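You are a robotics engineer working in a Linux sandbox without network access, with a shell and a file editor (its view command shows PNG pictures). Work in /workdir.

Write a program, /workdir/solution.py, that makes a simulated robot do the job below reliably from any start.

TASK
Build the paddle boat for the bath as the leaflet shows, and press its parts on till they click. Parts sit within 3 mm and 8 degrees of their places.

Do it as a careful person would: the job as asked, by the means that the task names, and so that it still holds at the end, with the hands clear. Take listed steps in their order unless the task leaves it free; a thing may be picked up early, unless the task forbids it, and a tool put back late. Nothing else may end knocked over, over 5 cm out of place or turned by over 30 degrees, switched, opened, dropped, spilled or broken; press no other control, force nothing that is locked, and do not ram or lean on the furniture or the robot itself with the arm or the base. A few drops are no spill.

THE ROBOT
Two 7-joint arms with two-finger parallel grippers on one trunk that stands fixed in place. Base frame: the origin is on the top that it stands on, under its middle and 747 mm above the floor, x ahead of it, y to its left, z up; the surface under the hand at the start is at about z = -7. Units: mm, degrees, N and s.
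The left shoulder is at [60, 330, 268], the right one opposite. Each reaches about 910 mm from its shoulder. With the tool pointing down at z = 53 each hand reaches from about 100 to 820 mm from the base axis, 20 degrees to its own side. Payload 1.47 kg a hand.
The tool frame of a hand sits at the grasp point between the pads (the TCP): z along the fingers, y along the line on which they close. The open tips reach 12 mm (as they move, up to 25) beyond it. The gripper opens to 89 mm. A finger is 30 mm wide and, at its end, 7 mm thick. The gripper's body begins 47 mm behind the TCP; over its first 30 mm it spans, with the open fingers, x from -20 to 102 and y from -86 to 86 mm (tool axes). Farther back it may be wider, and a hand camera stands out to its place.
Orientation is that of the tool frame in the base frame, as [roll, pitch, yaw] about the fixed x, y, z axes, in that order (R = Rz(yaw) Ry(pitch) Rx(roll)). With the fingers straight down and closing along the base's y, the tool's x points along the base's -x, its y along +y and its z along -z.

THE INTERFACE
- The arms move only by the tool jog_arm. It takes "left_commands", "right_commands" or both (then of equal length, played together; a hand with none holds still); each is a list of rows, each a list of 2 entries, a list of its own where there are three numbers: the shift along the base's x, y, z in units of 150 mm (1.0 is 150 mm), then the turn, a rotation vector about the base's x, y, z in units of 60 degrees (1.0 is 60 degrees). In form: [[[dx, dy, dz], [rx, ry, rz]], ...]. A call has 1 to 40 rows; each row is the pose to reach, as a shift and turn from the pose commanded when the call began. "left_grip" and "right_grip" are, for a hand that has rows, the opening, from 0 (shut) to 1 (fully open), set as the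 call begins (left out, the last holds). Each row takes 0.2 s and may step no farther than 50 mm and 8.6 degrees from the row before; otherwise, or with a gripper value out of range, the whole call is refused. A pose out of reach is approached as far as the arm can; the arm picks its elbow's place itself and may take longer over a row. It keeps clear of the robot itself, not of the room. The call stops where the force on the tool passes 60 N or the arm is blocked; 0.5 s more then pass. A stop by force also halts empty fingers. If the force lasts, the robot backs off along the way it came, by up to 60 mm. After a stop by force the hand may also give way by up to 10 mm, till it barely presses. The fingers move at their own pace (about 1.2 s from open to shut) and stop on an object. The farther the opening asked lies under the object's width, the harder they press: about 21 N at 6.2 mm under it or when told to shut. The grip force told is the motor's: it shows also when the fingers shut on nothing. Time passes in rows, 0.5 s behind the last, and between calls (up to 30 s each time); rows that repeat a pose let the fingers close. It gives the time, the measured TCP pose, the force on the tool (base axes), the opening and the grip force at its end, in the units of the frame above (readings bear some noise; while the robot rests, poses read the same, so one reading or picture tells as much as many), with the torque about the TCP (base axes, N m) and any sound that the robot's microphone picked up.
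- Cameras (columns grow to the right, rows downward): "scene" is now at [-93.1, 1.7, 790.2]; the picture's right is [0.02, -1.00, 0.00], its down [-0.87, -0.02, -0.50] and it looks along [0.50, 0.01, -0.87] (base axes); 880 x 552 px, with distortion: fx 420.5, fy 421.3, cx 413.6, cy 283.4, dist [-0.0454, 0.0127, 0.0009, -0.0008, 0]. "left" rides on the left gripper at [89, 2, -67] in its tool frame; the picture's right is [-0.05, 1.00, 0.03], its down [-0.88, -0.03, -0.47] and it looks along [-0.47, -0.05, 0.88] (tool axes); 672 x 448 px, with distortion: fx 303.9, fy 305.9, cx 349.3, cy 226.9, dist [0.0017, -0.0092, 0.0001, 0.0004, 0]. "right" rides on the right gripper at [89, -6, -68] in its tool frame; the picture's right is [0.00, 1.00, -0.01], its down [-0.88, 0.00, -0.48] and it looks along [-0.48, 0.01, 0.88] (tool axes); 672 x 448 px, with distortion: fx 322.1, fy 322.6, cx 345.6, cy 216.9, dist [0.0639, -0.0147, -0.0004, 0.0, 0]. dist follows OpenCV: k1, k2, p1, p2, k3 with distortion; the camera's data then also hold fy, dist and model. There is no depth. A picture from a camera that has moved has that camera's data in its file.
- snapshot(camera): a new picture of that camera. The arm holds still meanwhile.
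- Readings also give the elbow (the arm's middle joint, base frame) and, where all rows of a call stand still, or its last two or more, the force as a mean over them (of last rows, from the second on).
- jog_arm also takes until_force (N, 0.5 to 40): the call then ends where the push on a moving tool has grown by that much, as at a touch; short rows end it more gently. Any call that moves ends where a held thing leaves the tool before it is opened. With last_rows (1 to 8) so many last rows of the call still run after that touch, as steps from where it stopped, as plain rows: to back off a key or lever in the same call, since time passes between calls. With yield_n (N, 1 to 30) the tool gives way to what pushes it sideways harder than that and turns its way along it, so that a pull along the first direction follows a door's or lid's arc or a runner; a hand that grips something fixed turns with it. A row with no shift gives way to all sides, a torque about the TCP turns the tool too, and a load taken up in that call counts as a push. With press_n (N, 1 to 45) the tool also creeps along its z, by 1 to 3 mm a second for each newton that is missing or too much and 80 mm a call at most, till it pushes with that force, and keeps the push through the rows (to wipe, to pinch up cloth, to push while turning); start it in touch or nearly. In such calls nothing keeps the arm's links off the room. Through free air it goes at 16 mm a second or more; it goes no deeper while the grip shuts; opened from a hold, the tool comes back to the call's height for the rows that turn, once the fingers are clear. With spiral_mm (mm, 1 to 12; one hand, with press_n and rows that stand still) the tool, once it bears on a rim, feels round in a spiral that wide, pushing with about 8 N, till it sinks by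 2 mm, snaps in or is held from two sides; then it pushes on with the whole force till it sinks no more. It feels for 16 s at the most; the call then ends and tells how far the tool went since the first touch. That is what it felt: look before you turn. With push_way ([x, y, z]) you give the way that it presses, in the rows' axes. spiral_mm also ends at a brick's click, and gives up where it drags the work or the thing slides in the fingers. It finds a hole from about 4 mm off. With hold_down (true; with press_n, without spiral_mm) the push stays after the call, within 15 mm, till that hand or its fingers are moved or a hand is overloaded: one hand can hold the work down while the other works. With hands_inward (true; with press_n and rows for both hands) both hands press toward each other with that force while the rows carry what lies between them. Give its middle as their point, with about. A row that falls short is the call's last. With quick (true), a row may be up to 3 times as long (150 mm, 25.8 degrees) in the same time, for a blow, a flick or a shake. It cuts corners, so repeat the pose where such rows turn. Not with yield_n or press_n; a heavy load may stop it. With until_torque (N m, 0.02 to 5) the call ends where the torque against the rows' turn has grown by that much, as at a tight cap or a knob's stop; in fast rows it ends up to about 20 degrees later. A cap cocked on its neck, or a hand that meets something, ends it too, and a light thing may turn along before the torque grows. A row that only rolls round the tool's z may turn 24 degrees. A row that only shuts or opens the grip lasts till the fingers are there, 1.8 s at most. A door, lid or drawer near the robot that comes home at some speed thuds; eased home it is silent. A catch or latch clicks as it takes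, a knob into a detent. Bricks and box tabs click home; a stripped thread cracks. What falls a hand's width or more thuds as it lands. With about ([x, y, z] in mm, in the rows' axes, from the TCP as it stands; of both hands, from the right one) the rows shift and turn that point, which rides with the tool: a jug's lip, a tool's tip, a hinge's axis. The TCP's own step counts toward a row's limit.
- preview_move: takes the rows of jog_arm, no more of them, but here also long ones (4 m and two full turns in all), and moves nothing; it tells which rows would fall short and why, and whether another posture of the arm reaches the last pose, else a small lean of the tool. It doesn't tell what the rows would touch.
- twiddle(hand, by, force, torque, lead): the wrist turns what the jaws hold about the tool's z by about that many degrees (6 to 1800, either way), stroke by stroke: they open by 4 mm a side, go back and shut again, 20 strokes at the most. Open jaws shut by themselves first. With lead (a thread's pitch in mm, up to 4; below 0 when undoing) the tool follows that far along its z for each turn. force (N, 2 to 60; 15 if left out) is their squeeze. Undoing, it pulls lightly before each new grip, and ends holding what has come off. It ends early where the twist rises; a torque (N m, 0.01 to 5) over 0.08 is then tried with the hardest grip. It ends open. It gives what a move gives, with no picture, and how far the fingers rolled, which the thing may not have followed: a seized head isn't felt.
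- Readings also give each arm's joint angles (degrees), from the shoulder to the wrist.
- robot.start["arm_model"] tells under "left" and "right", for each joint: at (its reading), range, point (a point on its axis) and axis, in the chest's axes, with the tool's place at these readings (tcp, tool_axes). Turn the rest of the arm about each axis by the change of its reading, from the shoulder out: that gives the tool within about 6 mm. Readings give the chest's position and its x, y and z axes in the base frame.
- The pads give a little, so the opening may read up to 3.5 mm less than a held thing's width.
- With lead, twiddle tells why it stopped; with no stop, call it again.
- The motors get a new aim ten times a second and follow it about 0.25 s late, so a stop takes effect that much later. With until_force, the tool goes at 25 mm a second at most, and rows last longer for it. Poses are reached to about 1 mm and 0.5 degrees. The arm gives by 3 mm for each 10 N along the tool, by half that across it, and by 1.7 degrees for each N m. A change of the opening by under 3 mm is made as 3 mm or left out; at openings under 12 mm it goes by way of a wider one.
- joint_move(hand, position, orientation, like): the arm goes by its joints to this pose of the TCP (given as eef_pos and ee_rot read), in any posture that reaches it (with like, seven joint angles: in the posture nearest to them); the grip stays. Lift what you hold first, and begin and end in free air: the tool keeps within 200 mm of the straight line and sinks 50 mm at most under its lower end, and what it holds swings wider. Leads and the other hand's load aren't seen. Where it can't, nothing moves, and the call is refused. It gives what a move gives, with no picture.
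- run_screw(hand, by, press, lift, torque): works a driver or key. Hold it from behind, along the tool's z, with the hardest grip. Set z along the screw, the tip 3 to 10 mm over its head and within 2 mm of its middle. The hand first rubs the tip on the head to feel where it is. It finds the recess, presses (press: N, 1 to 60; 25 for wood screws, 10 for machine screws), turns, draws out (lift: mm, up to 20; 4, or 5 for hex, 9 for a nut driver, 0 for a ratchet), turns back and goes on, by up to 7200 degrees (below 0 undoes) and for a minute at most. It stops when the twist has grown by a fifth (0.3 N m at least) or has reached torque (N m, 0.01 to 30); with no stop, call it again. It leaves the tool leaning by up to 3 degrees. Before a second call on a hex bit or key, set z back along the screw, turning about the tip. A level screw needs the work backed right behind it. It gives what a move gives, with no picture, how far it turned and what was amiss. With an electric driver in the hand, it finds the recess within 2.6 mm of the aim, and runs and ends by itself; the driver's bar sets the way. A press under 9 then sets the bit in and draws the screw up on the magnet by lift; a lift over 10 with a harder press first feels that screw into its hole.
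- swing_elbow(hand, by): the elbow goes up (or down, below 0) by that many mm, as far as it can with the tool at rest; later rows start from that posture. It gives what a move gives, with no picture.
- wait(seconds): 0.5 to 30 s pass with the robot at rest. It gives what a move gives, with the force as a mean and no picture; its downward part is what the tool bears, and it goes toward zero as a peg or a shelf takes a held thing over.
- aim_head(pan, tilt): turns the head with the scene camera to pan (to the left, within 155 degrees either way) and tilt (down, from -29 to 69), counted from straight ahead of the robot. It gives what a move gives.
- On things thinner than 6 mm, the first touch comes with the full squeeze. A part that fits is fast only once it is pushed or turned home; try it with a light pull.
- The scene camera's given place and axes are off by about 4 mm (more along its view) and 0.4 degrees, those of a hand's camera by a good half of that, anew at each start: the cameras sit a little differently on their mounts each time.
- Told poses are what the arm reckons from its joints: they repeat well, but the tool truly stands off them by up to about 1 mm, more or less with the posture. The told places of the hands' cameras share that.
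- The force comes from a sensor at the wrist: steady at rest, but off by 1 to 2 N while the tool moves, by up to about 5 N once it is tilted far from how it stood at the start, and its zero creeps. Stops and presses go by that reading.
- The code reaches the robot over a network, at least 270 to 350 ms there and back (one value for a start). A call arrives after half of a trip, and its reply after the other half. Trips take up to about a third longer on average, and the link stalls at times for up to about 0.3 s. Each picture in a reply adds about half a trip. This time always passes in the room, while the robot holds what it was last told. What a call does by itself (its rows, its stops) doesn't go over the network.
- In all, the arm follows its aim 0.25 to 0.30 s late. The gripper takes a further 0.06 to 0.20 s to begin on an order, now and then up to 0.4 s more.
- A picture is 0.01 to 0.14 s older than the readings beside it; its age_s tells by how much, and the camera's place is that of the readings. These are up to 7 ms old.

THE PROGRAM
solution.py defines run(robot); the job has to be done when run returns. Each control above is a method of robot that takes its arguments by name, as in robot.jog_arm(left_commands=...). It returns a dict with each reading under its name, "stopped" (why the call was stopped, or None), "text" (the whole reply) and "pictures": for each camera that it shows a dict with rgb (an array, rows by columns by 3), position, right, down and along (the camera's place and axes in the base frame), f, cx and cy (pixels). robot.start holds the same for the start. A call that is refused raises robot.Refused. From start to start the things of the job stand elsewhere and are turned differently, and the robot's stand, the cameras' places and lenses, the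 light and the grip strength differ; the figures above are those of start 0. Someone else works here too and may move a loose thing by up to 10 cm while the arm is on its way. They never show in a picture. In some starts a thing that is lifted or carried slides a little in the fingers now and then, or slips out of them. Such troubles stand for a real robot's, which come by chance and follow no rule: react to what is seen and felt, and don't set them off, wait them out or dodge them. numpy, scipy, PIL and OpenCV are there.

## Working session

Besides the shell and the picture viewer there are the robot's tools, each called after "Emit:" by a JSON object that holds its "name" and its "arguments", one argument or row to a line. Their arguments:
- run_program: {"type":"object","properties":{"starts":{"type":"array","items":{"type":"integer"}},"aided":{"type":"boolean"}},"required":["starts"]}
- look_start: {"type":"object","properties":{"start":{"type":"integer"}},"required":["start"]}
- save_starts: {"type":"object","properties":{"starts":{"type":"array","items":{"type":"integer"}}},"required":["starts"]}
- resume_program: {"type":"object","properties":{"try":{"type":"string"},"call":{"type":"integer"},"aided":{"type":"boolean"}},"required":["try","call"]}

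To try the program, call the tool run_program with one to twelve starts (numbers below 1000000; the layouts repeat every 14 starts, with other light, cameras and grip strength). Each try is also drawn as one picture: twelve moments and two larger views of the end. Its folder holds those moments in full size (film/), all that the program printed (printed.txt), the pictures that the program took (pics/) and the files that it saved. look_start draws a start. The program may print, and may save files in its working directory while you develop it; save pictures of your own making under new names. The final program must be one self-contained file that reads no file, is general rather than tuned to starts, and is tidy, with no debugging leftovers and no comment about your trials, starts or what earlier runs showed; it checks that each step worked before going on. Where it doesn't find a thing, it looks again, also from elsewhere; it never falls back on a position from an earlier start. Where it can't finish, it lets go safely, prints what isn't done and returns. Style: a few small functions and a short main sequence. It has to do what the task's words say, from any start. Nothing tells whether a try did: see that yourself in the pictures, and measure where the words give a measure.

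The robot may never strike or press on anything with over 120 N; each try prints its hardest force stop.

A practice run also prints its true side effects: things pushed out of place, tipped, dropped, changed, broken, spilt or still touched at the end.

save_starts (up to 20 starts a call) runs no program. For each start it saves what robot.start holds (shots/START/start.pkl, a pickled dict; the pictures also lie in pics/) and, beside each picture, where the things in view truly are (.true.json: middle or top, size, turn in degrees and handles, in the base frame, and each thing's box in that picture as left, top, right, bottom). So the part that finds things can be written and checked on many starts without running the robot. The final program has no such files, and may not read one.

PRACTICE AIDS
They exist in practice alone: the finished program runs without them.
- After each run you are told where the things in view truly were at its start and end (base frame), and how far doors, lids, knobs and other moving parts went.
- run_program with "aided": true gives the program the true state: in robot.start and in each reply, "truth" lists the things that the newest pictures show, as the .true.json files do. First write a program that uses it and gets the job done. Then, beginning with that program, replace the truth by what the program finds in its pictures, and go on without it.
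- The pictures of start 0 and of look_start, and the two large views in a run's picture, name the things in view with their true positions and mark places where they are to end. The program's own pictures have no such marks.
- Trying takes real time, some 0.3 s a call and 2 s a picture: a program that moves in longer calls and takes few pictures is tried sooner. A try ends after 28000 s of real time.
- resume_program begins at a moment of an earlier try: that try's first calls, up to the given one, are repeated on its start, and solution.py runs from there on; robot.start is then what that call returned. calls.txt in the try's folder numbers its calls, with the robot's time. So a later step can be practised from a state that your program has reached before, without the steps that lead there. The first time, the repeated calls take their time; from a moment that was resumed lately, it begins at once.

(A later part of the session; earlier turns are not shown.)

```bash
cd /workdir && cat src/e_finding.py src/j_survey.py
```

```text
# ---------------------------------------------------------------- finding things

BOARD_TINT = np.array([0.92, 1.0, 0.95])
MAP_X, MAP_Y = np.arange(-40, 1080, 4), np.arange(-900, 900, 4)


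def within(value, low, high, soft):
    return np.clip(np.minimum(value - low, high - value) / soft + 0.5, 0, 1)


def board_tint(views, middle):
    """The board's colour in one camera: the least red of the dull colours round a point on it."""
    points = middle + grid(range(-200, 201, 8), range(-200, 201, 8), [0])
    seen = [(view, view.project(points)[0]) for view in views]
    rgb = np.concatenate([view.read(cv2.blur(view.rgb, (5, 5)), at[view.shows(at)]) for view, at in seen]) + 1.0
    rgb = rgb[(rgb.min(1) > 0.65 * rgb.max(1)) & (rgb.min(1) > 45) & (rgb.max(1) < 245)]
    if len(rgb) < 300:
        return BOARD_TINT
    rgb = rgb[np.argsort(rgb[:, 0] / rgb[:, 1:].mean(1))[len(rgb) // 10:len(rgb) // 2]]
    return np.median(rgb / rgb[:, 1:2], axis=0)


def classify(view, tint):
    """Gives a view its maps of the kit's colours and of edges in eight directions."""
    rgb = np.float32((cv2.GaussianBlur(view.rgb, (0, 0), 0.8) + 1.0) / tint)
    hue, sat, value = cv2.split(cv2.cvtColor(rgb * np.float32(BOARD_TINT), cv2.COLOR_RGB2HSV))
    hue = (hue + 60) % 360 - 60
    likeness = within(np.ptp(np.log(cv2.blur(rgb, (5, 5))), axis=2), -1, 0.2, 0.4) * (value > 35) * view.open
    board = within(likeness, 0.75, 2, 0.1)
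    value /= np.median(value[board > 0.5]) if board.mean() > 0.05 else 0.7 * np.median(value)
    warm = (hue > 10) & (hue < 55) & (sat > 0.15)
    vivid = within(sat, 0.35, 2, 0.15)
    if warm.mean() > 0.08:
        vivid *= within(np.hypot((hue - np.median(hue[warm])) / 7, (sat - np.median(sat[warm])) / 0.13), 1, 99, 0.6)
    pale = within(sat, -1, 0.17, 0.08)
    view.colours = np.uint8(255 * np.array([
        within(hue, 197, 245, 10) * within(sat, 0.2, 2, 0.1), within(hue, -30, 19, 8) * within(sat, 0.3, 2, 0.15),
        within(hue, 11, 38, 6) * vivid, within(hue, 37, 68, 6) * vivid,
        within(hue, 80, 140, 10) * within(sat, 0.22, 2, 0.1), pale * within(value, 1.2, 9, 0.3),
        pale * np.maximum(within(value, 1.12, 1.9, 0.2), 0.7 - 0.3 * board),
        within(value, -1, 0.55, 0.3) * within(sat * value, -1, 0.12, 0.08), likeness * (value > 0.4) * (value < 1.5)]))
    ground = cv2.resize(cv2.medianBlur(view.rgb[::4, ::4].copy(), 31), tuple(view.size))
    contrast = ((view.lab - cv2.cvtColor(np.float32(ground) / 255, cv2.COLOR_RGB2Lab)) ** 2) @ [1, 3, 3]
    view.odd = np.float16(contrast / (contrast + 400))
    across, down = (cv2.Sobel(view.lab, -1, *order, scale=1 / 8) for order in ((1, 0), (0, 1)))
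    slopes = np.array([((np.float32(c) * across + np.float32(s) * down) ** 2).sum(2)
                       for c, s in circle(np.arange(8) * 22.5)])
    edges = np.uint8(255 * slopes / (slopes + 4 * np.roll(slopes, 4, 0) + 12))
    view.edges = np.array([cv2.dilate(layer, np.ones((3, 3))) for layer in edges])


def plan_view(views, images, z):
    """The mean of one image for each view, as seen from straight above the level z."""
    points, total, weight = grid(MAP_X, MAP_Y, [z]), 0, 1e-3
    for view, image in zip(views, images):
        pixels = view.project(points)[0]
        trust = view.shows(pixels) * (300 / norm(points - view.eye, axis=1)) ** 3
        total, weight = total + trust * view.read(image, pixels) / 255, weight + trust
    return (total / weight).reshape(len(MAP_X), -1)


def blobs(views, shape, z):
    """Places where a patch of a shape's colours stands out, by itself or against the ground, and how clearly."""
    colours = np.flatnonzero(np.bincount(shape.skin_colours)[:BOARD] > 0.08 * len(shape.skin))
    size, masks = shape.radius / 4, [view.colours[colours].max(0) for view in views]
    odd = plan_view(views, [mask * (view.odd if size < 20 else 1) for view, mask in zip(views, masks)], z)
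    peaks = np.array([ndimage.gaussian_filter(shown, size / 3) - ndimage.gaussian_filter(shown, size)
                      for shown in (ndimage.grey_closing(np.sqrt(odd), 6), plan_view(views, masks, z))])
    window = int(min(size, 7)) * 2 + 1
    k, i, j = np.nonzero((peaks == ndimage.maximum_filter(peaks, (1, window, window))) & (peaks > 0.04))
    return np.c_[MAP_X[i], MAP_Y[j], np.full(len(i), z)], peaks[k, i, j]


def spread_out(spots, costs, count, distance):
    """The indices of the cheapest few spots that lie some distance apart."""
    for _ in range(count):
        if np.isfinite(costs).any():
            yield (i := np.argmin(costs))
            costs = np.where(norm(spots - spots[i], axis=1) < distance, np.inf, costs)


def colour_share(view, shape, at, offsets, others=()):
    """For some offsets in the picture, how much of a shape's visible skin has its colour."""
    points = apply(at, shape.skin)
    facing = (shape.skin_normals @ at[:3, :3].T * unit(view.eye - points)).sum(1)
    rarity = np.bincount(shape.skin_colours)[shape.skin_colours] ** -0.5
    i = draw_by_weight(facing * (facing > 0.3) * (shape.skin_colours != ANY) * rarity, 48)
    i = i[view.shows(view.project(points[i])[0]) & ~hidden(view.eye, points[i], [(shape, at), *others])]
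    hits = view.read(view.colours, view.project(points[i])[0] + offsets[:, None], shape.skin_colours[i])
    return (hits.sum(1) / 255 + 0.5) / (len(i) + 1)


def edge_share(view, shape, at, offsets):
    """For some offsets in the picture, how much of a shape's outline lies near like edges."""
    points, normals, weights = outline(view, shape, at, most=90)
    way = np.rint(np.arctan2(normals[:, 1], normals[:, 0]) * 8 / np.pi).astype(int) % 8
    hits = view.read(view.edges, view.project(apply(at, points))[0] + offsets[:, None], way)
    return hits @ weights / (255 * weights.sum() + 1)


def resting(shape, turned, place):
    """The pose in which a shape, turned so, rests with its middle over a place."""
    corners, middle = apply(turned, shape.corners), apply(turned, shape.middle)
    return pose(place - np.array([*middle[:2], corners[:, 2].min()])) @ turned


def guesses(views, part, rests, place, levels):
    """The likeliest few poses of a part that rests near a place, on one of some levels."""
    shape, found = part.shape, []
    steps = np.linspace(-1, 1, 17) * (8 + 0.45 * shape.radius)
    shifts = grid(steps, steps, np.subtract(levels, levels[0]))
    for tilt, roll in rests:
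        turn = 360 if tilt % 180 and (roll or part.name != "wheel") else part.kind.turn
        for yaw in np.arange(0, turn or 1, np.clip(450 // shape.radius, 5, 15)):
            at = resting(shape, yawed(yaw) @ pose(turn=(0, tilt, 0)) @ yawed(roll), [*place[:2], levels[0]])
            middle, score = apply(at, shape.middle), 0
            for view in views:
                offsets = view.project(middle + shifts)[0] - view.project(middle)[0]
                score += edge_share(view, shape, at, offsets) * (0.3 + colour_share(view, shape, at, offsets))
            found.append((score.max(), pose(shifts[score.argmax()]) @ at))
    found.sort(key=lambda pair: -pair[0])
    distinct = []
    for score, at in found:
        if score > 0.8 * found[0][0] and len(distinct) < 4 and all(apart(at, other)[1] > 25 for other in distinct):
            distinct.append(at)
    return distinct


# A match: the share of a shape's outline that some views bear out, that share weighed by how much
# outline there is, and the pose.
Match = namedtuple("Match", "share proof at")
NO_MATCH, SURE = Match(0, 0, None), 0.55


def best_match(matches, by="share"):
    return max(matches, key=lambda match: getattr(match, by), default=NO_MATCH)


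def refine(views, shape, at, others, doubt=(4, 4, 2, 6, 6, 8, 0), favour=1.0, **options):
    """Fits a shape and tells how well its edges and colours agree."""
    at, share = fit(views, shape, at, doubt, others, **options)
    lengths = [outline(view, shape, at, others)[2].sum() for view in views]
    colours = [colour_share(view, shape, at, np.zeros((1, 2)), others)[0] for view in views]
    share *= np.interp(np.dot(colours, lengths) / max(sum(lengths), 60), [0.1, 0.5, 1], [0, 0.9, 1])
    return Match(share, favour * share * np.sqrt(sum(lengths)), at)


def best_views(views, point, radius, others, count=3):
    """The nearest views that show most of a disc round a point."""
    probes = point + 0.7 * radius * unit(grid([-1, 0, 1], [-1, 0, 1], [0]))
    shown = [np.mean(view.shows(view.project(probes)[0]) & ~hidden(view.eye, probes, others)) for view in views]
    worth = [share ** 2 / norm(view.eye - point) for view, share in zip(views, shown)]
    return [views[i] for i in np.argsort(worth)[::-1] if shown[i] > 0.4][:count]


# ---------------------------------------------------------------- the first look round

def fit_boat(bench, views, doubt=(4, 4, 0, 0, 0, 3, 0), focus=None, needed=0.0):
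    """Corrects the boat's pose, and the kit's size if that is in doubt; tells whether the boat showed clearly."""
    shape, others, spans = bench.boat().shape, bench.things([bench.hull, *bench.joined()]), (26, 18, 12, 8, 4, 3, 2, 2)
    at, share = max((fit(views, shape, bench.hull.at, doubt, others, spans[k:], focus=focus) for k in (0, 2, 4)),
                    key=lambda pair: pair[1])
    if share < needed:
        raise Failed("the boat has moved")
    if share > 0.4:
        bench.move_boat(at)
    return share > 0.4


def find_boat(bench, views, size_doubt):
    """Searches some views for the boat and gives its pose."""
    boat, found = bench.boat(), []
    places, clarity = blobs(views, bench.hull.shape, 30)
    for place in places[list(spread_out(places, -clarity, 3, 50))]:
        near = best_views(views, place, boat.shape.radius, [], 4)
        found += [refine(near, boat.shape, at, [], (8, 8, 4, 0, 0, 5, size_doubt), spans=(14, 10, 7, 5, 3, 2))
                  for at in near and guesses(near, boat, UPRIGHT, place, [3])]
    match = best_match(found)
    if match.share < 0.25:
        raise Failed("the hull is not to be seen")
    return match.at


def board_patches(views, level):
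    """Stretched poses of the board that cover the patches of about its colour and size."""
    for likeness in (195, 165, 125):
        shown = plan_view(views, [255 * (view.colours[BOARD] > likeness) for view in views], level)
        for cutoff in (0.3, 0.45, 0.6, 0.75):
            labels = ndimage.label(ndimage.binary_opening(shown > cutoff, np.ones((4, 4))))[0].ravel()
            for label in np.flatnonzero(np.bincount(labels)[1:] > 4000) + 1:
                middle, size, angle = cv2.minAreaRect(np.float32(grid(MAP_X, MAP_Y)[labels == label]))
                stretch = (np.sort(size)[::-1] + 2) / BOARD_SIZE[:2]
                if np.abs(stretch - 1).max() < 0.15:
                    yield pose((*middle, level)) @ yawed(angle + 90 * (size[0] < size[1])) @ np.diag([*stretch, 1, 1])


def find_board(bench, views):
    """Takes the patch with the clearest outline for the board, and trims it to its edges."""
    def clarity(at):
        return fit(views, BOARD_TOP, at, (0, 0, 0.1, 0, 0, 0, 0), spans=(4,))[1]

    board = max(board_patches(views, bench.hull.at[2, 3]), key=clarity, default=None)
    if board is None:
        raise Failed("the board is not to be seen")
    for side in circle(range(0, 360, 90)):
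        board = max((board @ pose((*side * out / 2, 0)) @ np.diag([*1 + np.abs(side) * out / BOARD_SIZE[:2], 1, 1])
                     for out in range(-24, 10, 3)), key=clarity)
    bench.board = board


def find_leaflet(bench, views):
    """The leaflet leans back from one of the board's long edges; its print tells which."""
    def printed(at):
        points = apply(at, LEAFLET.skin[::8])
        seen = [(view, view.project(points)[0]) for view in views]
        return np.concatenate([view.read(view.edges.max(0), px[view.shows(px)]) for view, px in seen] + [[0]]).mean()

    at = max((levelled(bench.board) @ yawed(side) @ pose((0, 188, -1.5)) for side in (0, 180)), key=printed)
    fits = [fit(views, LEAFLET, at @ pose(shift), (15, 8, 1, 0, 0, 2, 3),
                spans=(16, 12, 8, 5, 3, 2), frame=at, silhouette=True)
            for shift in grid([-16, 0, 16], [-10, 0, 10], [0])]
    fitted, share = max(fits, key=lambda pair: pair[1])
    bench.leaflet = fitted if share > 0.3 else at


def overview(bench):
    """Pictures from high above the whole table; leaves both hands parked."""
    views = []
    for hand in bench.hands:
        hand.jog(UP * max(330 - hand.tool[2, 3], 0), opening=FULL_OPENING)
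    park(bench, bench.hands[1])
    for hand in bench.hands:
        for swivel, wrist in ((62, 60), (30, 60), (22, 30), (-2, 60), (-40, 60)):
            travel(bench, hand, np.r_[swivel, PARKED[1:5], wrist, 0])
            views.append(hand.picture())
    return views


def learn_cameras(bench, views):
    """Finds each camera's true place and its colour cast."""
    for hand in bench.hands:
        hand.calibrate([view for view in views if view.hand is hand])
    bench.move_boat(find_boat(bench, [view.hand.develop(view) for view in views], 4))
    for hand in bench.hands:
        hand.tint = board_tint([view for view in views if view.hand is hand], bench.hull.at[:3, 3])
    for view in views:
        view.hand.develop(view)


def sweep(bench, distance):
    """Closer pictures of the board and of the table round it, by both hands."""
    points, views = apply(bench.board, grid([-300, -100, 100, 300], [-130, 130], [0])), []
    for hand, point in itertools.product(bench.hands, sorted(points, key=lambda p: p[1])):
        if norm(point - hand.arm.shoulder) < 880:
            with suppress(Failed):
                views.append(look_at(bench, point, distance, [hand]))
    return views


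def measure_hull(bench, views):
    """Close views of the hull give the kit's size and the board's height."""
    fit_boat(bench, views, (4, 4, 4, 0, 0, 3, 3), needed=0.4)
    bench.board[2, 3] += bench.hull.at[2, 3] - bench.ground(bench.hull.at[:3, 3], 20)


def match_near(bench, views, part, place, count=3):
    """The way in which a part is likeliest to be lying near a place, on the ground or on the boat."""
    def plausible(at):
        return not bench.taken(part, at) and best_views(near, apply(at, part.shape.middle), part.shape.radius, others)

    others = bench.things([part])
    near = best_views(views, place, part.shape.radius, others, count)
    found = [refine(near, part.shape, at, others, (5, 5, 3, 9, 9, 9, 0), favour, spans=(8, 6, 4, 3, 2, 2))
             for rests, favour in ((part.kind.rests, 0.98), (part.kind.rare, 0.97 if part.tumbled else 0.9))
             for at in near and guesses(near, part, rests, place, bench.levels(place))]
    return best_match((match for match in found if plausible(match.at)), "proof")


def search(bench, views, part, levels):
    """The most credible match for a part among the patches of its colours on some levels."""
    places, clarity = map(np.concatenate, zip(*(blobs(views, part.shape, z) for z in levels)))
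    chance, best, most = clarity * bench.likelihood(places), NO_MATCH, 0
    for i in spread_out(places, -chance, 30, 15):
        if chance[i] and best.share < SURE:
            match = match_near(bench, views, part, places[i])
            if 0.35 < match.share < SURE:
                match = best_match([match, match_near(bench, views, part, apply(match.at, part.shape.middle))])
            if (credit := match.share * match.proof * chance[i] ** 0.25) > most:
                best, most = match, credit
    return best


def find_parts(bench, views, enough, heights=(14,)):
    """Looks at some heights for the parts whose places aren't known, the large ones first."""
    for part in sorted(bench.parts, key=lambda part: -np.prod(np.ptp(part.shape.corners, axis=0))):
        if part.at is None:
            match = search(bench, views, part, np.add(heights, bench.board[2, 3]))
            part.at = match.at if match.share > enough else None


def sighting(bench, view, part):
    """The direction, in the tool's axes, in which a view shows a part's middle, if it does so clearly."""
    frame = pose(part.middle - view.eye) @ view.camera
    at, share = fit([view], part.shape, part.at, (5, 5, 0, 0, 0, 0, 0), bench.things([part]), frame=frame)
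    return unit(apply(at, part.shape.middle) - view.eye) @ view.tool[:3, :3] if share > 0.55 else None


def tune_camera(bench, hand, views):
    """Shifts and turns a camera on its mount till its lines of sight to each part meet in one point."""
    seen = [(k, view.tool, ray) for k, part in enumerate(bench.placed()) for view in views
            if view.hand is hand and view.shows(view.project(part.middle)[0])
            and (ray := sighting(bench, view, part)) is not None]
    if len(seen) < 20:
        return
    which, tools, rays = map(np.array, zip(*seen))
    same = which[:, None] == which

    def misses(x):
        change = pose(x[:3], x[3:])
        eyes, ways = (tools @ change @ hand.mount)[:, :3, 3:], (tools @ change)[:, :3, :3] @ rays[..., None]
        across = (np.eye(3) - ways * ways.transpose(0, 2, 1)) * -250 * ways[:, 2:] / eyes[:, 2:]
        meet = np.linalg.pinv(np.tensordot(same, across, 1), 1e-6) @ np.tensordot(same, across @ eyes, 1)
        return np.r_[(across @ (meet - eyes)).ravel(), 0.7 * x]

    x = least_squares(misses, np.zeros(6), loss="soft_l1", f_scale=0.5).x
    hand.mount = pose(x[:3], x[3:]) @ hand.mount
    for view in views:
        view.camera = view.tool @ view.hand.mount


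def turn_to_beak(bench, views, duck, at):
    """A pose of the duck, turned about its axis so that the beak lies on the orange in some views."""
    def shown(there):
        points, total = apply(there, BEAK[0][1:-1, ::2].reshape(-1, 3) * bench.scale), 0
        for view in views:
            orange = view.read(view.colours[ORANGE], view.project(points)[0]) / 255
            total += (orange - 0.08) @ ~hidden(view.eye, points, [(duck.shape, there)])
        return total

    return max((at @ yawed(angle) for angle in range(0, 360, 4)), key=shown)


def settle(bench, views, part, count, enough):
    """Corrects a loose part's pose by the views that show it best, or forgets it if it isn't there."""
    others = bench.things([part])
    views = best_views(views, part.middle, part.shape.radius, others, count)
    match = best_match([refine(views, part.shape, part.at, others),
                        match_near(bench, views, part, part.middle, count)], "proof")
    if 0.15 < match.share < 0.6:
        askew = [refine(views, part.shape, match.at @ pose(UP * 3, (*tilt, 0)), others, spans=(10, 7, 5, 3, 2))
                 for tilt in 16 * circle(range(0, 360, 60))]
        match = best_match([match, *(each for each in askew if each.share > match.share + 0.2)])
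    if part.name == "duck":
        facing = turn_to_beak(bench, views, part, match.at)
        match = best_match(refine(views, part.shape, facing @ yawed(angle), others, spans=(3, 2, 2))
                           for angle in range(-24, 25, 8))
    if lean(match.at) < 10:
        level = levelled(match.at @ pose(2 * part.shape.middle)) @ pose(-2 * part.shape.middle)
        upright = refine(views, part.shape, level, others, (2, 2, 2, 0, 0, 8, 0), spans=(4, 3, 2, 2))
        on_edge = abs(bench.inside_board(part.middle)) < part.shape.radius
        match = upright if upright.share > (0.9 if on_edge else 0.8) * match.share else match
    part.at = bench.grounded(part.shape, match.at) if match.share > enough else None


def survey(bench):
    """Finds the board, the leaflet, the hull and the parts, and calibrates the cameras on them."""
    views = overview(bench)
    learn_cameras(bench, views)
    find_board(bench, views)
    find_leaflet(bench, views)
    views += sweep(bench, 300) + look_round(bench, bench.hull.middle, 215, 3)
    measure_hull(bench, views[-3:])
    find_parts(bench, views, 0.5)
    for hand in bench.hands:
        tune_camera(bench, hand, views)
    measure_hull(bench, views[-3:])
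    for part in bench.loose():
        settle(bench, views, part, 3, SURE)
    find_parts(bench, views, 0.47)
```

```bash
cd /workdir && cat src/l_skills.py
```

```text
# ---------------------------------------------------------------- keeping track

ALL_HEIGHTS = (14, 36, 62, 94, 126)


def locate_boat(bench):
    """Measures the boat's pose anew, level or else askew, after a wider look if it has gone."""
    for distance in (330, 400, 470, 470):
        at = levelled(bench.hull.at)
        at[2, 3] = bench.ground(at[:3, 3], 20)
        bench.move_boat(at)
        views = look_round(bench, bench.hull.middle, 230, 2)
        if fit_boat(bench, views) or fit_boat(bench, views, (6, 6, 10, 10, 6, 4, 0)):
            return
        with suppress(Failed):
            bench.move_boat(find_boat(bench, views + look_round(bench, bench.hull.middle, distance, 2), 0))
    raise Failed("the boat is not to be found")


def locate(bench, part):
    """Looks at a loose part and its neighbours, after a mishap from all round, and searches for any that have gone."""
    part.tumbled |= bench.restless > 0
    for attempt in range(6):
        if part.at is None:
            find_parts(bench, sweep(bench, 240 + 25 * attempt), 0.47 - 0.02 * attempt, ALL_HEIGHTS)
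            continue
        place, known = part.middle, len(bench.placed())
        views = look_round(bench, place, 200, 5 if part.tumbled or part.name == "duck" and lean(part.at) < 10 else 2)
        for other in bench.loose():
            if norm((other.middle - place)[:2]) < 110:
                settle(bench, views, other, len(views), 0.42)
                other.tumbled |= other.at is None
        seen = part.at is not None
        if len(bench.placed()) < known:
            find_parts(bench, views + look_round(bench, place, 330, 2), 0.47, ALL_HEIGHTS)
        if seen:
            return
    raise Failed(f"the {part.name} is not to be found")


def follow_held(bench, hand, view):
    """Notes where a view shows the held part, which may have slid along the fingers."""
    part, at, along = hand.held, view.tool @ inverse(hand.grasp), view.tool[:3, 2]
    view.cover(view.fingers)
    fits = [fit([view], part.shape, pose(slide * along) @ at, (1, 0.3, 1, 0, 0, 2 * (part.kind.turn == 360), 0),
                frame=pose(at[:3, 3] - view.tool[:3, 3]) @ view.tool, spans=(9, 6, 4, 2, 2), focus=np.zeros(3))
            for slide in (-3, 0, 3, 6, 9)]
    now, share = max(fits, key=lambda pair: pair[1] - 0.02 * apart(at, pair[0])[0])
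    if share < 0.27 - bench.restless / 200:
        raise Failed(f"the {part.name} has turned in the fingers")
    sight = apply(now, part.shape.middle) - view.eye
    misjudged_depth = sight / (sight @ along) * np.clip(between(at, now)[0] @ along / 2, -0.8, 0.8)
    hand.grasp = inverse(pose(-misjudged_depth) @ now) @ view.tool


def take_aim(bench, hand, needed):
    """Notes where a new picture shows the held part and the boat; tells whether the boat showed clearly."""
    part, view = hand.held, hand.picture()
    follow_held(bench, hand, view)
    view.cover([*view.robot, apply(view.tool @ inverse(hand.grasp), part.shape.corners)])
    return fit_boat(bench, [view], focus=part.step.place, needed=needed)


def check_seated(bench, part, views):
    """Looks whether a part sits in its place, and from other sides too if some views leave a doubt."""
    match = refine(views, part.shape, part.at, bench.things([part]), (1, 1, 1, 0, 0, 0, 0))
    if match.share < 0.4 or apart(match.at, part.at)[0] > 3:
        if len(views) > 1:
            raise Failed(f"the {part.name} isn't in its place")
        check_seated(bench, part, look_round(bench, part.middle, 200, 3))


# ---------------------------------------------------------------- handling

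def lower(hand, tool, slack=3.5):
    """A guarded move down to a tool pose."""
    hand.glide(tool, step=5, until_force=6)
    if apart(hand.tool, tool)[0] > slack:
        raise Failed("something is in the way")


def come_down(hand, tool, slack=3.5):
    for each in (hand.arm.drawn_back(tool), tool):
        lower(hand, each, slack)


def check_grip(hand, width):
    if abs(hand.width - width) > min(4, 0.7 * width):
        raise Failed("the fingers don't hold the part")


def lift(hand):
    hand.glide(hand.arm.drawn_back(hand.tool))
    hand.jog(UP * HOVER)


def let_go(hand, opening):
    """Opens the fingers, notes where the part was left, and draws the hand up."""
    if hand.held:
        hand.held.at, hand.held = hand.tool @ inverse(hand.grasp), None
    hand.jog(opening=opening)
    lift(hand)
    hand.jog(opening=FULL_OPENING)


def grip_part(bench, part, plan):
    """Goes over a part, makes sure that it is still there, and shuts the fingers on it."""
    if plan.cost == np.inf:
        raise Failed(f"no way to take the {part.name}")
    hand, grip = plan.hand, inverse(part.at) @ plan.pick.tool
    park(bench, hand.other)
    travel(bench, hand, plan.pick.above)
    match = refine([hand.picture()], part.shape, part.at, bench.things([part]), (1, 1, 0, 0, 0, 0, 0))
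    if match.share < 0.3:
        raise Failed(f"the {part.name} has moved")
    try:
        hand.jog(opening=plan.pick.opening)
        come_down(hand, match.at @ grip)
        hand.jog(opening=0)
        check_grip(hand, plan.width)
    except Failed:
        let_go(hand, plan.pick.opening)
        raise
    slip, twist = between(np.eye(4), inverse(match.at @ grip) @ hand.tool)
    hand.held, hand.grasp, part.at = part, grip @ pose(slip * [1, 0, 1], twist * [0, 1, 0]), None


def put_back(bench, part, plan):
    """Returns a held part to where it was taken or, if it has slipped out, notes it on the ground below."""
    hand = plan.hand
    hand.jog(UP * np.clip(plan.place.tool[2, 3] + HOVER - hand.tool[2, 3], 0, HOVER))
    if hand.width > 5:
        with suppress(Failed):
            park(bench, hand.other)
            travel(bench, hand, plan.pick.above)
            come_down(hand, plan.pick.tool)
        hand.jog(UP * (plan.pick.tool[2, 3] - hand.tool[2, 3]), step=5, until_force=4)
    let_go(hand, plan.pick.opening)
    part.at = resting(part.shape, part.at, [*part.middle[:2], bench.ground(part.middle)])


@contextmanager
def holding(bench, part, plan):
    """Takes a part over its goal; puts it back if something fails while it is held."""
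    grip_part(bench, part, plan)
    try:
        lift(plan.hand)
        check_grip(plan.hand, plan.width)
        travel(bench, plan.hand, plan.place.above)
        check_grip(plan.hand, plan.width)
        yield plan.hand
    finally:
        if plan.hand.held:
            put_back(bench, part, plan)


def carry(bench, part, plan):
    """Takes a part to another place on the board."""
    with holding(bench, part, plan) as hand:
        with suppress(Failed):
            follow_held(bench, hand, hand.picture())
        come_down(hand, pose(UP * -0.5) @ plan.goal @ hand.grasp, slack=10)
        let_go(hand, plan.place.opening)


def hand_over(bench, flag):
    """Stands the flag up with both hands, as its pennant is in the way of one; tells whether they could reach."""
    cost, giving, taking = least(plan_handover(bench, hand, flag) for hand in bench.hands)
    if cost > 200:
        return False
    taker = taking.hand
    with holding(bench, flag, giving) as giver:
        follow_held(bench, giver, giver.picture())
        travel(bench, taker, taking.pick.above)
        taker.jog(opening=taking.pick.opening)
        try:
            lower(taker, giver.tool @ inverse(giving.goal @ giver.grasp) @ taking.pick.tool)
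            taker.jog(opening=0)
            check_grip(taker, taking.width)
            giver.jog(opening=giving.pick.opening)
            giver.held, flag.at = None, taking.goal
            giver.jog(giver.tool[:3, 2] * -HOVER)
            giver.jog(opening=FULL_OPENING)
            park(bench, giver)
            travel(bench, taker, taking.place.above)
            check_grip(taker, taking.width)
            come_down(taker, pose(UP * -0.5) @ taking.place.tool, slack=10)
        finally:
            let_go(taker, taking.place.opening)
    return True


def press(hand, most):
    """Pushes down harder and harder, against the arm's drift, till a click or a force; gives the way back."""
    start, rest, total = hand.tool, hand.force, np.zeros((2, 3))
    while not hand.clicked and (push := hand.force - rest)[2] < most and (depth := -total[0, 2]) < 50:
        stride = min(2 + 0.6 * depth, 7, (most + 3 - push[2]) * (depth + 1) / max(push[2], 1))
        shift, turn = between(hand.tool, start)
        move = (total + [shift + 0.15 * push, turn]) * (depth + stride) / max(depth, 2) - total
        move[0, 2] = -stride
        total += move
        if hand.jog(*move):
            return 0 * total
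        if not hand.clicked and hand.tool[2, 3] < start[2, 3] - 9:
            raise Failed("the push finds no hold")
    return between(pose(start[:3, 3] + total[0], total[1]) @ pose(-start[:3, 3]) @ start, hand.tool)


def slide_on(bench, hand, goal):
    """Aims the held part at a pose in its seat, and feels for the place at which it slides on."""
    def over(height):
        return pose(UP * height) @ bench.seat(hand.held) @ goal @ hand.grasp

    def down():
        return hand.clicked or hand.tool[2, 3] < over(min(0.55 * step.travel, 4.5))[2, 3]

    def astray():
        return take_aim(bench, hand, 0.25) and norm((over(0) - hand.tool)[:2, 3]) > 3.5

    step, hand.clicked = hand.held.step, False
    for nudge in np.r_[[(0, 0)], (1.3 + bench.restless / 20) * circle(np.add([0, 180, 90, 270], 9 * bench.restless))]:
        lower(hand, over(step.travel + 10))
        take_aim(bench, hand, 0.4 if nudge.any() else 0.3)
        aside = pose(hand.tool[:3, :2] @ nudge * [1, 1, 0])
        hand.glide(aside @ over(step.travel + 3), step=5)
        hand.glide(aside @ over(0), step=1.5, until_force=4)
        if not (down() or step.drop):
            hand.jog(press_n=8, spiral_mm=3, push_way=[0, 0, -1])
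        if down() and (hand.clicked or step.drop or not astray()):
            return
        hand.jog(UP * (over(step.travel + 6)[2, 3] - hand.tool[2, 3]))
    raise Failed(f"the {step.name} doesn't slide on")


def plan_touch(bench, hand, other_posture, point):
    """The cost, the tool pose and the posture above it for holding shut fingertips just over a point of the boat."""
    ways = grid([-2.5, 0, 2.5], [-2.5, 0, 2.5], [fingertip(0) + 4], range(0, 360, 30))
    tools = np.array([bench.hull.at @ pose(point + way[:3]) @ yawed(way[3]) @ DOWN for way in ways])
    stops = visits(Space(bench, hand, other_posture), tools, 0, (0, 0))
    costs = stops.cost + 3 * norm(ways[:, :2], axis=1) + 0.1 * norm((stops.above - hand.posture) * JOINT_SWEEP, axis=1)
    return costs.min(), hand, tools[costs.argmin()], stops.above[costs.argmin()]


@contextmanager
def pressing(bench, hands, point, force):
    """Pushes the shut fingers of one of some hands down on a point of the boat, till a click or a force."""
    cost, hand, tool, above = least(
        plan_touch(bench, hand, PARKED if hand.other in hands else hand.other.posture, point) for hand in hands)
    if cost == np.inf:
        raise Failed("no way to press on the boat")
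    if hand.other in hands:
        park(bench, hand.other)
    hand.jog(opening=0)
    travel(bench, hand, above)
    hand.clicked, way_back = False, ()
    try:
        lower(hand, tool)
        hand.jog(UP * -8, step=1.5, until_force=3)
        way_back = press(hand, force)
        yield hand
    finally:
        hand.jog(*way_back)
        hand.jog(UP * HOVER)
        hand.jog(opening=FULL_OPENING)


def press_home(bench, part):
    """Presses on the top of a part that stands on its seat till it clicks."""
    top = part.shape.dust[norm(part.shape.dust[:, :2], axis=1) < 2, 2].max()
    point = np.multiply(part.step.place, bench.scale) + UP * top
    for force in (50, 55):
        with pressing(bench, fitters(bench, part, bench.hull.at), point, force) as hand:
            pass
        if hand.clicked:
            return
    raise Failed(f"the {part.name} doesn't click")


def fit_on(bench, part, plan):
    """Takes a part to its seat and presses it home if it has a catch; for a clip, with the bow held down."""
    goal = inverse(bench.seat(part)) @ plan.goal
    with holding(bench, part, plan) as hand:
        take_aim(bench, hand, 0.4)
        with pressing(bench, [hand.other], FOREDECK * bench.scale, 15) if part.name == "clip" else nullcontext():
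            unloaded = hand.force[2]
            slide_on(bench, hand, goal)
            if not part.step.drop:
                hand.jog(*press(hand, 9))
                hand.jog(UP * ARM_GIVE * np.clip(hand.force[2] - unloaded - 1, 0, 8))
            let_go(hand, plan.place.opening)
            views = [hand.picture()]
            fit_boat(bench, views, focus=part.step.place)
            part.at = bench.seat(part) @ pose(UP * -part.step.drop) @ goal
            if part.step.drop:
                check_seated(bench, part, views)
            elif not hand.clicked:
                press_home(bench, part)
    part.mounted = True


# ---------------------------------------------------------------- the job

def place_hull(bench):
    """Clears a site that suits both hands and puts the hull there."""
    for part in bench.parts:
        if part.at is None:
            with suppress(Failed):
                locate(bench, part)
    site = choose_site(bench)
    for part in bench.loose():
        if part.at is None or crowding(bench, part, site) > 0:
            locate(bench, part)
            carry(bench, part, plan_staging(bench, part, site))
    carry(bench, bench.hull, best_plan(bench, bench.hull, [site]))
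    measure_hull(bench, look_round(bench, bench.hull.middle, 215, 3))


def feel_level(bench):
    """Corrects the height of the hull and the board by a touch on the deck."""
    with pressing(bench, bench.hands, FOREDECK * bench.scale, 3) as hand:
        rise = hand.tool[2, 3] - fingertip(0) + PAD_GIVE - apply(bench.hull.at, FOREDECK * bench.scale)[2]
    if abs(rise) > 4:
        raise Failed("the deck isn't where it was seen")
    bench.board, bench.hull.at = pose(UP * rise) @ bench.board, pose(UP * rise) @ bench.hull.at


def wheel_slide(bench):
    """Looks how far the fitted wheel has slid along its axle."""
    wheel, views = bench.wheel, look_round(bench, bench.wheel.middle, 200, 2)
    fit_boat(bench, views, focus=wheel.step.place, needed=0.4)
    axle = bench.seat(wheel) @ pose(wheel.shape.middle)
    match = best_match(refine(views, wheel.shape, axle @ pose((0, slide, 0), (0, spin, 0)) @ pose(-wheel.shape.middle),
                              bench.things([wheel]), (1, 3, 1, 0, 15, 0, 0), frame=axle)
                       for slide, spin in grid([-5, -2.5, 0, 2.5, 5], [-20, 0, 20]))
    if match.share < 0.35:
        raise Failed("the wheel isn't in its place")
    wheel.at = match.at
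    return (inverse(axle) @ wheel.at)[1, 3]


def centre_wheel(bench):
    """Draws the wheel back to the middle between its bearings if it has slid aside."""
    for _ in range(4):
        if abs(slide := wheel_slide(bench)) < 2.2:
            return
        plan = best_plan(bench, bench.wheel, [bench.wheel.at @ pose((0, -slide, 0))])
        grip_part(bench, bench.wheel, plan)
        plan.hand.glide(plan.goal @ plan.hand.grasp, step=1.5, until_force=6)
        let_go(plan.hand, plan.place.opening)
    raise Failed("the wheel doesn't stay in the middle")


def mount(bench, part):
    """Stands a part up within reach, if need be, and fits it."""
    if part.name == "clip":
        centre_wheel(bench)
    for moves in range(7):
        locate(bench, part)
        if part.name == "flag" and abs(part.at[2, 1]) > 0.8 and hand_over(bench, part):
            continue
        aslant = moves > 1
        plan = plan_fitting(bench, part, 25 if aslant else 6) if aslant or lean(part.at) < 50 else NO_PLAN
        if plan.cost > 30:
            staging = plan_staging(bench, part, bench.hull.at, 85 + 150 * moves)
            if plan.cost >= staging.cost + 25 + 50 * moves:
                carry(bench, part, staging)
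                continue
        return fit_on(bench, part, plan)
    raise Failed(f"the {part.name} can't be brought within reach")


def persist(bench, step, *arguments):
    """Tries a step several times, each time after a new look at the boat and in a somewhat other way."""
    for bench.restless in range(0, 30, 5):
        try:
            if bench.restless and step is not survey:
                locate_boat(bench)
            return step(bench, *arguments)
        except (Failed, ArithmeticError, ValueError) as failure:
            reason = str(failure)
    raise Failed(reason)


def run(robot):
    bench = Bench(robot)
    try:
        for step in (survey, place_hull, feel_level):
            persist(bench, step)
        for part in bench.parts[1:]:
            persist(bench, mount, part)
        persist(bench, centre_wheel)
    except Failed as failure:
        print(f"Stopped: {failure}. Not fitted:", ", ".join(p.name for p in bench.parts[1:] if not p.mounted))
    for hand in bench.hands:
        with suppress(Failed):
            park(bench, hand)
```

```bash
cd /workdir && cat src/a_geometry.py src/b_shapes.py src/c_parts.py
```

```text
"""Builds the paddle boat: finds each part by its shape, stands it up if need be, and presses it on.

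Lengths are in mm. A pose is a 4x4 matrix. A part's origin is under its middle, with z up as it is
fitted and x toward the bow.
"""
import copy
import functools
import itertools
from collections import namedtuple
from contextlib import contextmanager, nullcontext, suppress

import cv2
import numpy as np
from scipy import ndimage
from scipy.optimize import least_squares
from scipy.sparse.csgraph import dijkstra
from scipy.spatial import ConvexHull, cKDTree
from scipy.spatial.distance import cdist
from scipy.spatial.transform import Rotation

HANDS = ("left", "right")
UP = np.array([0.0, 0.0, 1.0])
inverse, norm = np.linalg.inv, np.linalg.norm


class Failed(Exception):
    """A step did not work."""


# ---------------------------------------------------------------- poses

def unit(v):
    v = np.asarray(v, float)
    return v / np.maximum(norm(v, axis=-1, keepdims=True), 1e-9)


def pose(place=(0, 0, 0), turn=(0, 0, 0)):
    """The pose at a place, turned by a rotation vector in degrees."""
    out = np.eye(4)
    out[:3, :3] = cv2.Rodrigues(np.radians(np.asarray(turn, float)))[0]
    out[:3, 3] = place
    return out


def yawed(angle):
    return pose(turn=(0, 0, angle))


def apply(at, points):
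    return np.asarray(points, float) @ at[:3, :3].T + at[:3, 3]


def between(a, b):
    """The shift and the turn that lead from pose a to pose b."""
    turn = Rotation.from_matrix(b[:3, :3] @ a[:3, :3].T).as_rotvec(degrees=True)
    return b[:3, 3] - a[:3, 3], turn


def apart(a, b):
    return tuple(norm(v) for v in between(a, b))


def lean(at):
    """Degrees between a pose's z and the vertical."""
    return np.degrees(np.arccos(np.clip(at[..., 2, 2], -1, 1)))


def levelled(at):
    return pose(at[:3, 3]) @ yawed(np.degrees(np.arctan2(at[1, 0], at[0, 0])))


def grid(*axes):
    return np.stack(np.meshgrid(*axes, indexing="ij"), -1).reshape(-1, len(axes)).astype(float)


def ball_gap(a, b):
    """The distance between two sets of balls (x, y, z, radius)."""
    return (cdist(a[:, :3], b[:, :3]) - a[:, 3:] - b[:, 3]).min()


def draw_by_weight(weights, count):
    """So many indices, spread evenly by weight."""
    return np.searchsorted(np.cumsum(weights), (np.arange(count) + 0.5) / count * np.sum(weights))


# ---------------------------------------------------------------- shapes

BLUE, RED, ORANGE, YELLOW, GREEN, WHITE, GREY, BLACK, BOARD, ANY = range(10)


def loft(core, out, profile, colour):
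    """A solid as a stack of rings; each step of the profile is (offset, z) or (offset, z, colour).

    A profile that ends where it began is a hoop; any other gets flat ends.
    """
    rings = [np.c_[core + out * step[0], np.full(len(out), step[1])] for step in profile]
    colours = [step[2] if len(step) > 2 else colour for step in profile]
    if profile[0] == profile[-1]:
        return np.array(rings), colours[1:]
    ends = [np.broadcast_to(ring.mean(0), ring.shape) for ring in (rings[0], rings[-1])]
    return np.array([ends[0], *rings, ends[1]]), colours + colours[-1:]


def circle(degrees):
    return np.c_[np.cos(np.radians(degrees)), np.sin(np.radians(degrees))]


def lathe(profile, colour, x=0, y=0):
    return loft(np.array([x, y]), circle(np.arange(0, 360, 12)), profile, colour)


def block(length, width, profile, colour, corner=1.0, x=0, y=0):
    signs = np.repeat([[1, 1], [-1, 1], [-1, -1], [1, -1]], 3, 0)
    out = circle(np.add.outer([0, 90, 180, 270], [0, 45, 90]).ravel())
    core = signs * [length / 2 - corner, width / 2 - corner] + out * corner + [x, y]
    return loft(core, signs, profile, colour)


def peg(size, low, high, chamfer=1.0):
    return [(size, low), (size, high - chamfer), (size - chamfer, high)]


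def socket(size, depth):
    return [(size, depth, ANY), (size, 0, ANY)]


def arc(radius, z, across, up, degrees):
    return [(round(radius + across * c, 3), round(z + up * s, 3)) for c, s in circle(degrees)]


def moved(solid, place=(0, 0, 0), turn=(0, 0, 0)):
    return apply(pose(place, turn), solid[0]), solid[1]


class Shape:
    """The faces of some solids, with points spread over their edges and their skin."""

    def __init__(self, solids, scale=1.0):
        faces, edges = zip(*(self.mesh(rings * scale, colours) for rings, colours in solids))
        self.faces, self.normals, colours = (np.concatenate(v) for v in zip(*faces))
        start, run, sides, marked = (np.concatenate(v) for v in zip(*edges))
        corners = self.faces.reshape(-1, 3)
        self.middle = (corners.min(0) + corners.max(0)) / 2
        self.radius = norm(corners - self.middle, axis=1).max()
        self.corners = np.unique(corners.round(2), axis=0)
        length = norm(run, axis=1)
        count = np.ceil(length / np.clip(self.radius / 20, 1, 2.5)).astype(int)
        i = np.repeat(np.arange(len(count)), count)
        share = (np.arange(len(i)) - (np.cumsum(count) - count)[i] + 0.5) / count[i]
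        self.edge, self.edge_run = start[i] + run[i] * share[:, None], unit(run[i])
        self.edge_sides, self.edge_marked, self.edge_length = sides[i], marked[i], length[i] / count[i]
        self.edge_sharp = (sides[i, 0] * sides[i, 1]).sum(1) < 0.75
        self.spread_skin(colours)
        self.planes = ConvexHull(self.corners).equations

    def holds(self, points, margin=0):
        """Which points lie within the shape's convex hull."""
        return (points @ self.planes[:, :3].T + self.planes[:, 3]).max(1) < margin

    @staticmethod
    def mesh(rings, colours):
        ahead = np.roll(rings, -1, 1)
        normals = unit(np.cross(ahead[1:] - rings[:-1], rings[1:] - ahead[:-1]))
        tint = np.repeat(np.array(colours)[:, None], rings.shape[1], 1)
        faces = np.concatenate([np.stack([rings[:-1], ahead[:-1], ahead[1:]], 2),
                                np.stack([rings[:-1], ahead[1:], rings[1:]], 2)]).reshape(-1, 3, 3)
        real = norm(np.cross(faces[:, 1] - faces[:, 0], faces[:, 2] - faces[:, 0]), axis=1) > 1e-3
        own = np.r_[normals, normals].reshape(-1, 3)
        neighbour = np.r_[np.roll(normals, 1, 0), np.roll(normals, 1, 1)].reshape(-1, 3)
        start = np.r_[rings[:-1], rings[:-1]].reshape(-1, 3)
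        run = np.r_[ahead[:-1], rings[1:]].reshape(-1, 3) - start
        marked = np.r_[tint != np.roll(tint, 1, 0), np.zeros(tint.shape, bool)].ravel()
        return ((faces[real], own[real], np.r_[tint, tint].ravel()[real]),
                (start, run, np.stack([own, neighbour], 1), marked))

    def spread_skin(self, colours):
        sides = self.faces[:, 1:] - self.faces[:, :1]
        area = np.cumsum(norm(np.cross(sides[:, 0], sides[:, 1]), axis=1) / 2)
        i = np.searchsorted(area, np.arange(0, area[-1], 0.5))
        mix = np.random.default_rng(0).dirichlet([1, 1, 1], len(i))
        self.dust = np.einsum("nk,nkj->nj", mix, self.faces[i])
        some = slice(None, None, min(len(i) // 300, 50))
        self.skin, self.skin_normals, self.skin_colours = self.dust[some], self.normals[i[some]], colours[i[some]]


# ---------------------------------------------------------------- the kit, at its nominal size

def hull_solids():
    half = [(-75.2, 40), (60, 40), (95, 30), (118, 14.2)]
    deck = np.array([(x, -y) for x, y in half] + [(126.2, 0)] + half[::-1])
    sides = [(-7.6, 0, RED), (0, 18, RED), (0, 35.2), (-0.5, 36)]
    hatch = [(0, z) for z in (36, 40.4, 41.2, 41.2, 39.7, 18)]
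    rings, colours = loft(deck, (deck - [4, 0]) / [79, 40], sides + hatch, BLUE)
    limits = np.array([(39, 22.7), (39, 22.7), (38.2, 21.9), (26.3, 14.3)] + [(24.8, 12.8)] * 3)[:, None]
    rings[5:, :, :2] = np.clip(rings[5:, :, :2], -limits, limits)
    studs = [lathe(peg(4.4, 36, 44), BLUE, x, y) for x, y in ((-61.4, 22.1), (-61.4, -22.1), (66.1, 0), (103.3, 0))]
    arms = [block(54.3, 10.7, peg(0, 18.8, 29.9, 0.6), BLUE, 0.7, -99.15, y) for y in (-33.6, 33.6)]
    prongs = [block(5.3, 9, peg(0, 29.9, 46), BLUE, 1, x, y) for x in (-119.9, -105.3) for y in (-33.6, 33.6)]
    return [(rings, colours), *studs, *arms, *prongs]


def wheel_solids():
    rims = [lathe([(22, a), (27.8, a), (27.8, a + 2.6), (22, a + 2.6), (22, a)], YELLOW) for a in (-22, 19.4)]
    paddles = [moved(block(53.2, 2.6, [(0, -20.4), (0, 20.4)], YELLOW, 0.2), turn=(0, 0, a)) for a in (0, 60, 120)]
    return [moved(s, (0, 0, 27.8), (90, 0, 0)) for s in (*rims, *paddles, lathe([(4.1, -39), (4.1, 39)], WHITE))]


def porthole(radius, x, z, width):
    return moved(lathe([(radius, -width / 2 - 0.1), (radius, width / 2 + 0.1)], ANY), (x, 0, z), (90, 0, 0))


def pennant():
    corners = np.array([(-6, 4.3), (-6, 22.6), (-30.5, 13.9)])
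    return moved(loft(corners, 0 * corners, [(0, -0.8), (0, 0.8)], GREEN), turn=(90, 0, 0))


BEAK = lathe(arc(0, 28.9, 5.4, 2.2, np.arange(-75, 76, 30)), ORANGE, 9.7)
SOLIDS = {
    "hull": hull_solids(),
    "cabin": [block(86, 53, socket(-3.5, 14) + peg(0, 0, 32), WHITE, 5), lathe(peg(6.9, 32, 40), WHITE, -21),
              block(26, 30, peg(0, 32, 39), WHITE, 2, 22), *(porthole(5, x, 18.6, 53) for x in (-27, -9, 9, 27))],
    "wheel": wheel_solids(),
    "wheelhouse": [block(34, 38, socket(-3.5, 7) + peg(0, 0, 26), GREEN, 3.6),
                   block(26, 30, peg(0, 26, 32), GREEN, 2), porthole(7.2, 0, 15.5, 38)],
    "roof": [block(40, 46, socket(-6.5, 7) + [(0, 0), (0, 12), (-2.5, 14)], RED, 3)],
    "ballast": [block(48.6, 24.7, [(-1, 0)] + peg(0, 1, 31), GREY, 1.8)],
    "ring": [lathe(arc(17.2, 5.9, 4.5, 5.9, np.arange(0, 361, 20)), ORANGE)],
    "duck": [lathe(socket(4.8, 9) + [(12.5, 0), (12.5, 19), (11, 22.4)], YELLOW),
             lathe(arc(0, 30.9, 10.6, 10.6, np.arange(-60, 61, 20)), YELLOW), lathe(peg(7.5, 38.4, 44), BLUE),
             BEAK, *(lathe(arc(0, 33.9, 1.4, 1.4, np.arange(-75, 76, 30)), BLACK, 8.6, y) for y in (-5.1, 5.1))],
    "stack": [lathe(socket(7.4, 8) + peg(12.1, 0, 40, 0.7) + peg(7.1, 40, 47), YELLOW)],
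    "mast": [lathe(socket(5, 9) + peg(10.5, 0, 15.6) + [(6.1, 15.6), (6.1, 69.3)] + peg(4.1, 69.3, 80), WHITE)],
    "vent": [lathe(socket(5.2, 9) + [(8.5, 0), (8.5, 23.7)], WHITE),
             lathe([(8.5, 23.7), (11.2, 25.7), (11.2, 29.7), (8.7, 32.5), (3.8, 34)], ORANGE)],
    "crown": [lathe(socket(7.5, 8) + [(14.4, 0), (14.4, 14.3), (10.1, 15), (1, 15, GREY)], BLACK)],
    "flag": [lathe(socket(4.8, 9) + peg(7.9, 0, 24, 0.7), GREEN), pennant()],
    "clip": [block(27, 16, socket(-3, 8) + peg(0, 0, 15, 0.7), RED, 1.5)],
}


def faces(way, width, half, low, high, aside=0, cost=0):
    """A hold on two sides, with the jaws closing at some angle about z, or at any if that is None."""
    points = grid(np.linspace(-half, half, 9), np.linspace(low, high, 9))
    return Hold(way, pose((0, aside, 0)), width, points, cost)


def ends(length, radius, askew=0):
    """A hold on the top and the bottom, square or so many degrees askew."""
    return Hold(90, pose(UP * length / 2, (90 + askew, 0, 0)), length + abs(askew) * radius / 40,
                radius * circle(np.arange(0, 360, 10)), 2 * abs(askew))


def axle_end(side, angle):
    """A hold on one end of the wheel's axle, with the jaws closing at some angle about it."""
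    return Hold(0, pose((32 * side, 0, 27.8), (angle, 0, 0)), 8.2, grid(range(-4, 5), [0]), cost=100, slope=1)


# A hold: its angle about z, a frame along whose y the jaws close, the width between them, the points
# (x, z) that a pad can touch, a cost if it is a makeshift, and how steeply the jaws may close.
Hold = namedtuple("Hold", "way frame width points cost slope", defaults=[0, 0.45])
# A kind of part: the degrees about z after which it looks the same (0: round), each (tilt, roll) in
# which it usually rests, those that it takes only after a fall, and its holds.
Kind = namedtuple("Kind", "turn rests rare holds")
UPRIGHT, TIPPED = [(0, 0)], [(180, 0), (90, 0), (90, 90)]
KINDS = {
    "hull": Kind(360, UPRIGHT, [], [faces(90, 27.2, 8, 22, 35, aside) for aside in (-26.4, 26.4)]),
    "cabin": Kind(360, UPRIGHT, TIPPED + [(90, 180), (90, 270)], [faces(90, 53, 14, 8, 31)]),
    "wheel": Kind(180, [(tilt, 0) for tilt in (-15, 0, 15, 30)], [(54, 90)],
                  [Hold(90, pose(), 44, 26.5 * circle(np.arange(0, 360, 10)) + [0, 27.8]),
                   *(axle_end(side, angle) for side in (-1, 1) for angle in range(0, 180, 10))]),
    "wheelhouse": Kind(180, UPRIGHT, TIPPED, [faces(0, 34, 14, 3, 25), faces(90, 38, 13, 3, 25)]),
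    "roof": Kind(180, UPRIGHT, TIPPED, [faces(0, 40, 14, 1, 12), faces(90, 46, 14, 1, 12)]),
    "ballast": Kind(180, UPRIGHT, TIPPED[1:], [faces(90, 24.6, 14, 14, 30), faces(0, 48.7, 10, 14, 30)]),
    "ring": Kind(0, UPRIGHT, [], [faces(None, 42.5, 0, 4, 8)]),
    "duck": Kind(360, [(98, roll) for roll in range(0, 360, 45)] + UPRIGHT, [],
                 [faces(None, 24.8, 0, 1, 19), faces(None, 28.4, 0, 1, 19, cost=20), ends(44, 6)]),
    "stack": Kind(0, [(90, 0)] + UPRIGHT, [], [faces(None, 24, 0, 14, 39), ends(47, 6)]),
    "mast": Kind(0, [(94.7, 0)] + UPRIGHT, [],
                 [faces(None, 12.2, 0, 22, 42), faces(None, 12.2, 0, 42, 62), faces(None, 21, 0, 1, 14)]),
    "vent": Kind(0, [(83.5, 0)] + UPRIGHT, [], [faces(None, 22.8, 0, 23.6, 28.2), ends(34, 4)]),
    "crown": Kind(0, UPRIGHT, TIPPED[:2], [faces(None, 28.8, 0, 1, 14)]),
    "flag": Kind(360, [(90, 97), (90, 263)] + UPRIGHT, TIPPED[:1],
                 [faces(90, 15.8, 0, 2, 23), *(ends(24, 7, askew) for askew in (0, -14, 14))]),
    "clip": Kind(180, UPRIGHT, TIPPED, [faces(0, 27, 6.5, 1, 14), faces(90, 16, 12, 1, 14)]),
}

# The leaflet's steps in their order: the part, its place on the hull, over how many mm it slides on,
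# and, if it has no catch to click, how high over its place it is let go.
Step = namedtuple("Step", "name place travel drop", defaults=[0])
STEPS = [
    Step("ballast", (0, 0, 18), 23, 4),
    Step("cabin", (0, 0, 36), 13),
    Step("wheel", (-112.6, 0, 6.2), 16, 1),
    Step("clip", (-112.6, 33.6, 40), 6),
    Step("clip", (-112.6, -33.6, 40), 6),
    Step("vent", (-61.4, 22.1, 36), 8),
    Step("vent", (-61.4, -22.1, 36), 8),
    Step("stack", (-21, 0, 68), 8),
    Step("wheelhouse", (22, 0, 68), 7),
    Step("ring", (-21, 0, 68), 47, 3),
    Step("crown", (-21, 0, 108), 7),
    Step("roof", (22, 0, 94), 6),
    Step("duck", (66.1, 0, 36), 8),
    Step("mast", (103.3, 0, 36), 8),
    Step("flag", (103.3, 0, 105.3), 11),
]
FOREDECK = np.array([84.7, 0, 36])
BOARD_SIZE = np.array([670, 330, 7])
BOARD_TOP = Shape([block(*BOARD_SIZE[:2], [(0, -1), (0, 0)], BOARD)])
LEAFLET = Shape([moved(block(420, 297, [(0, -2), (0, 0)], ANY, y=148.5), turn=(60, 0, 0))])
```

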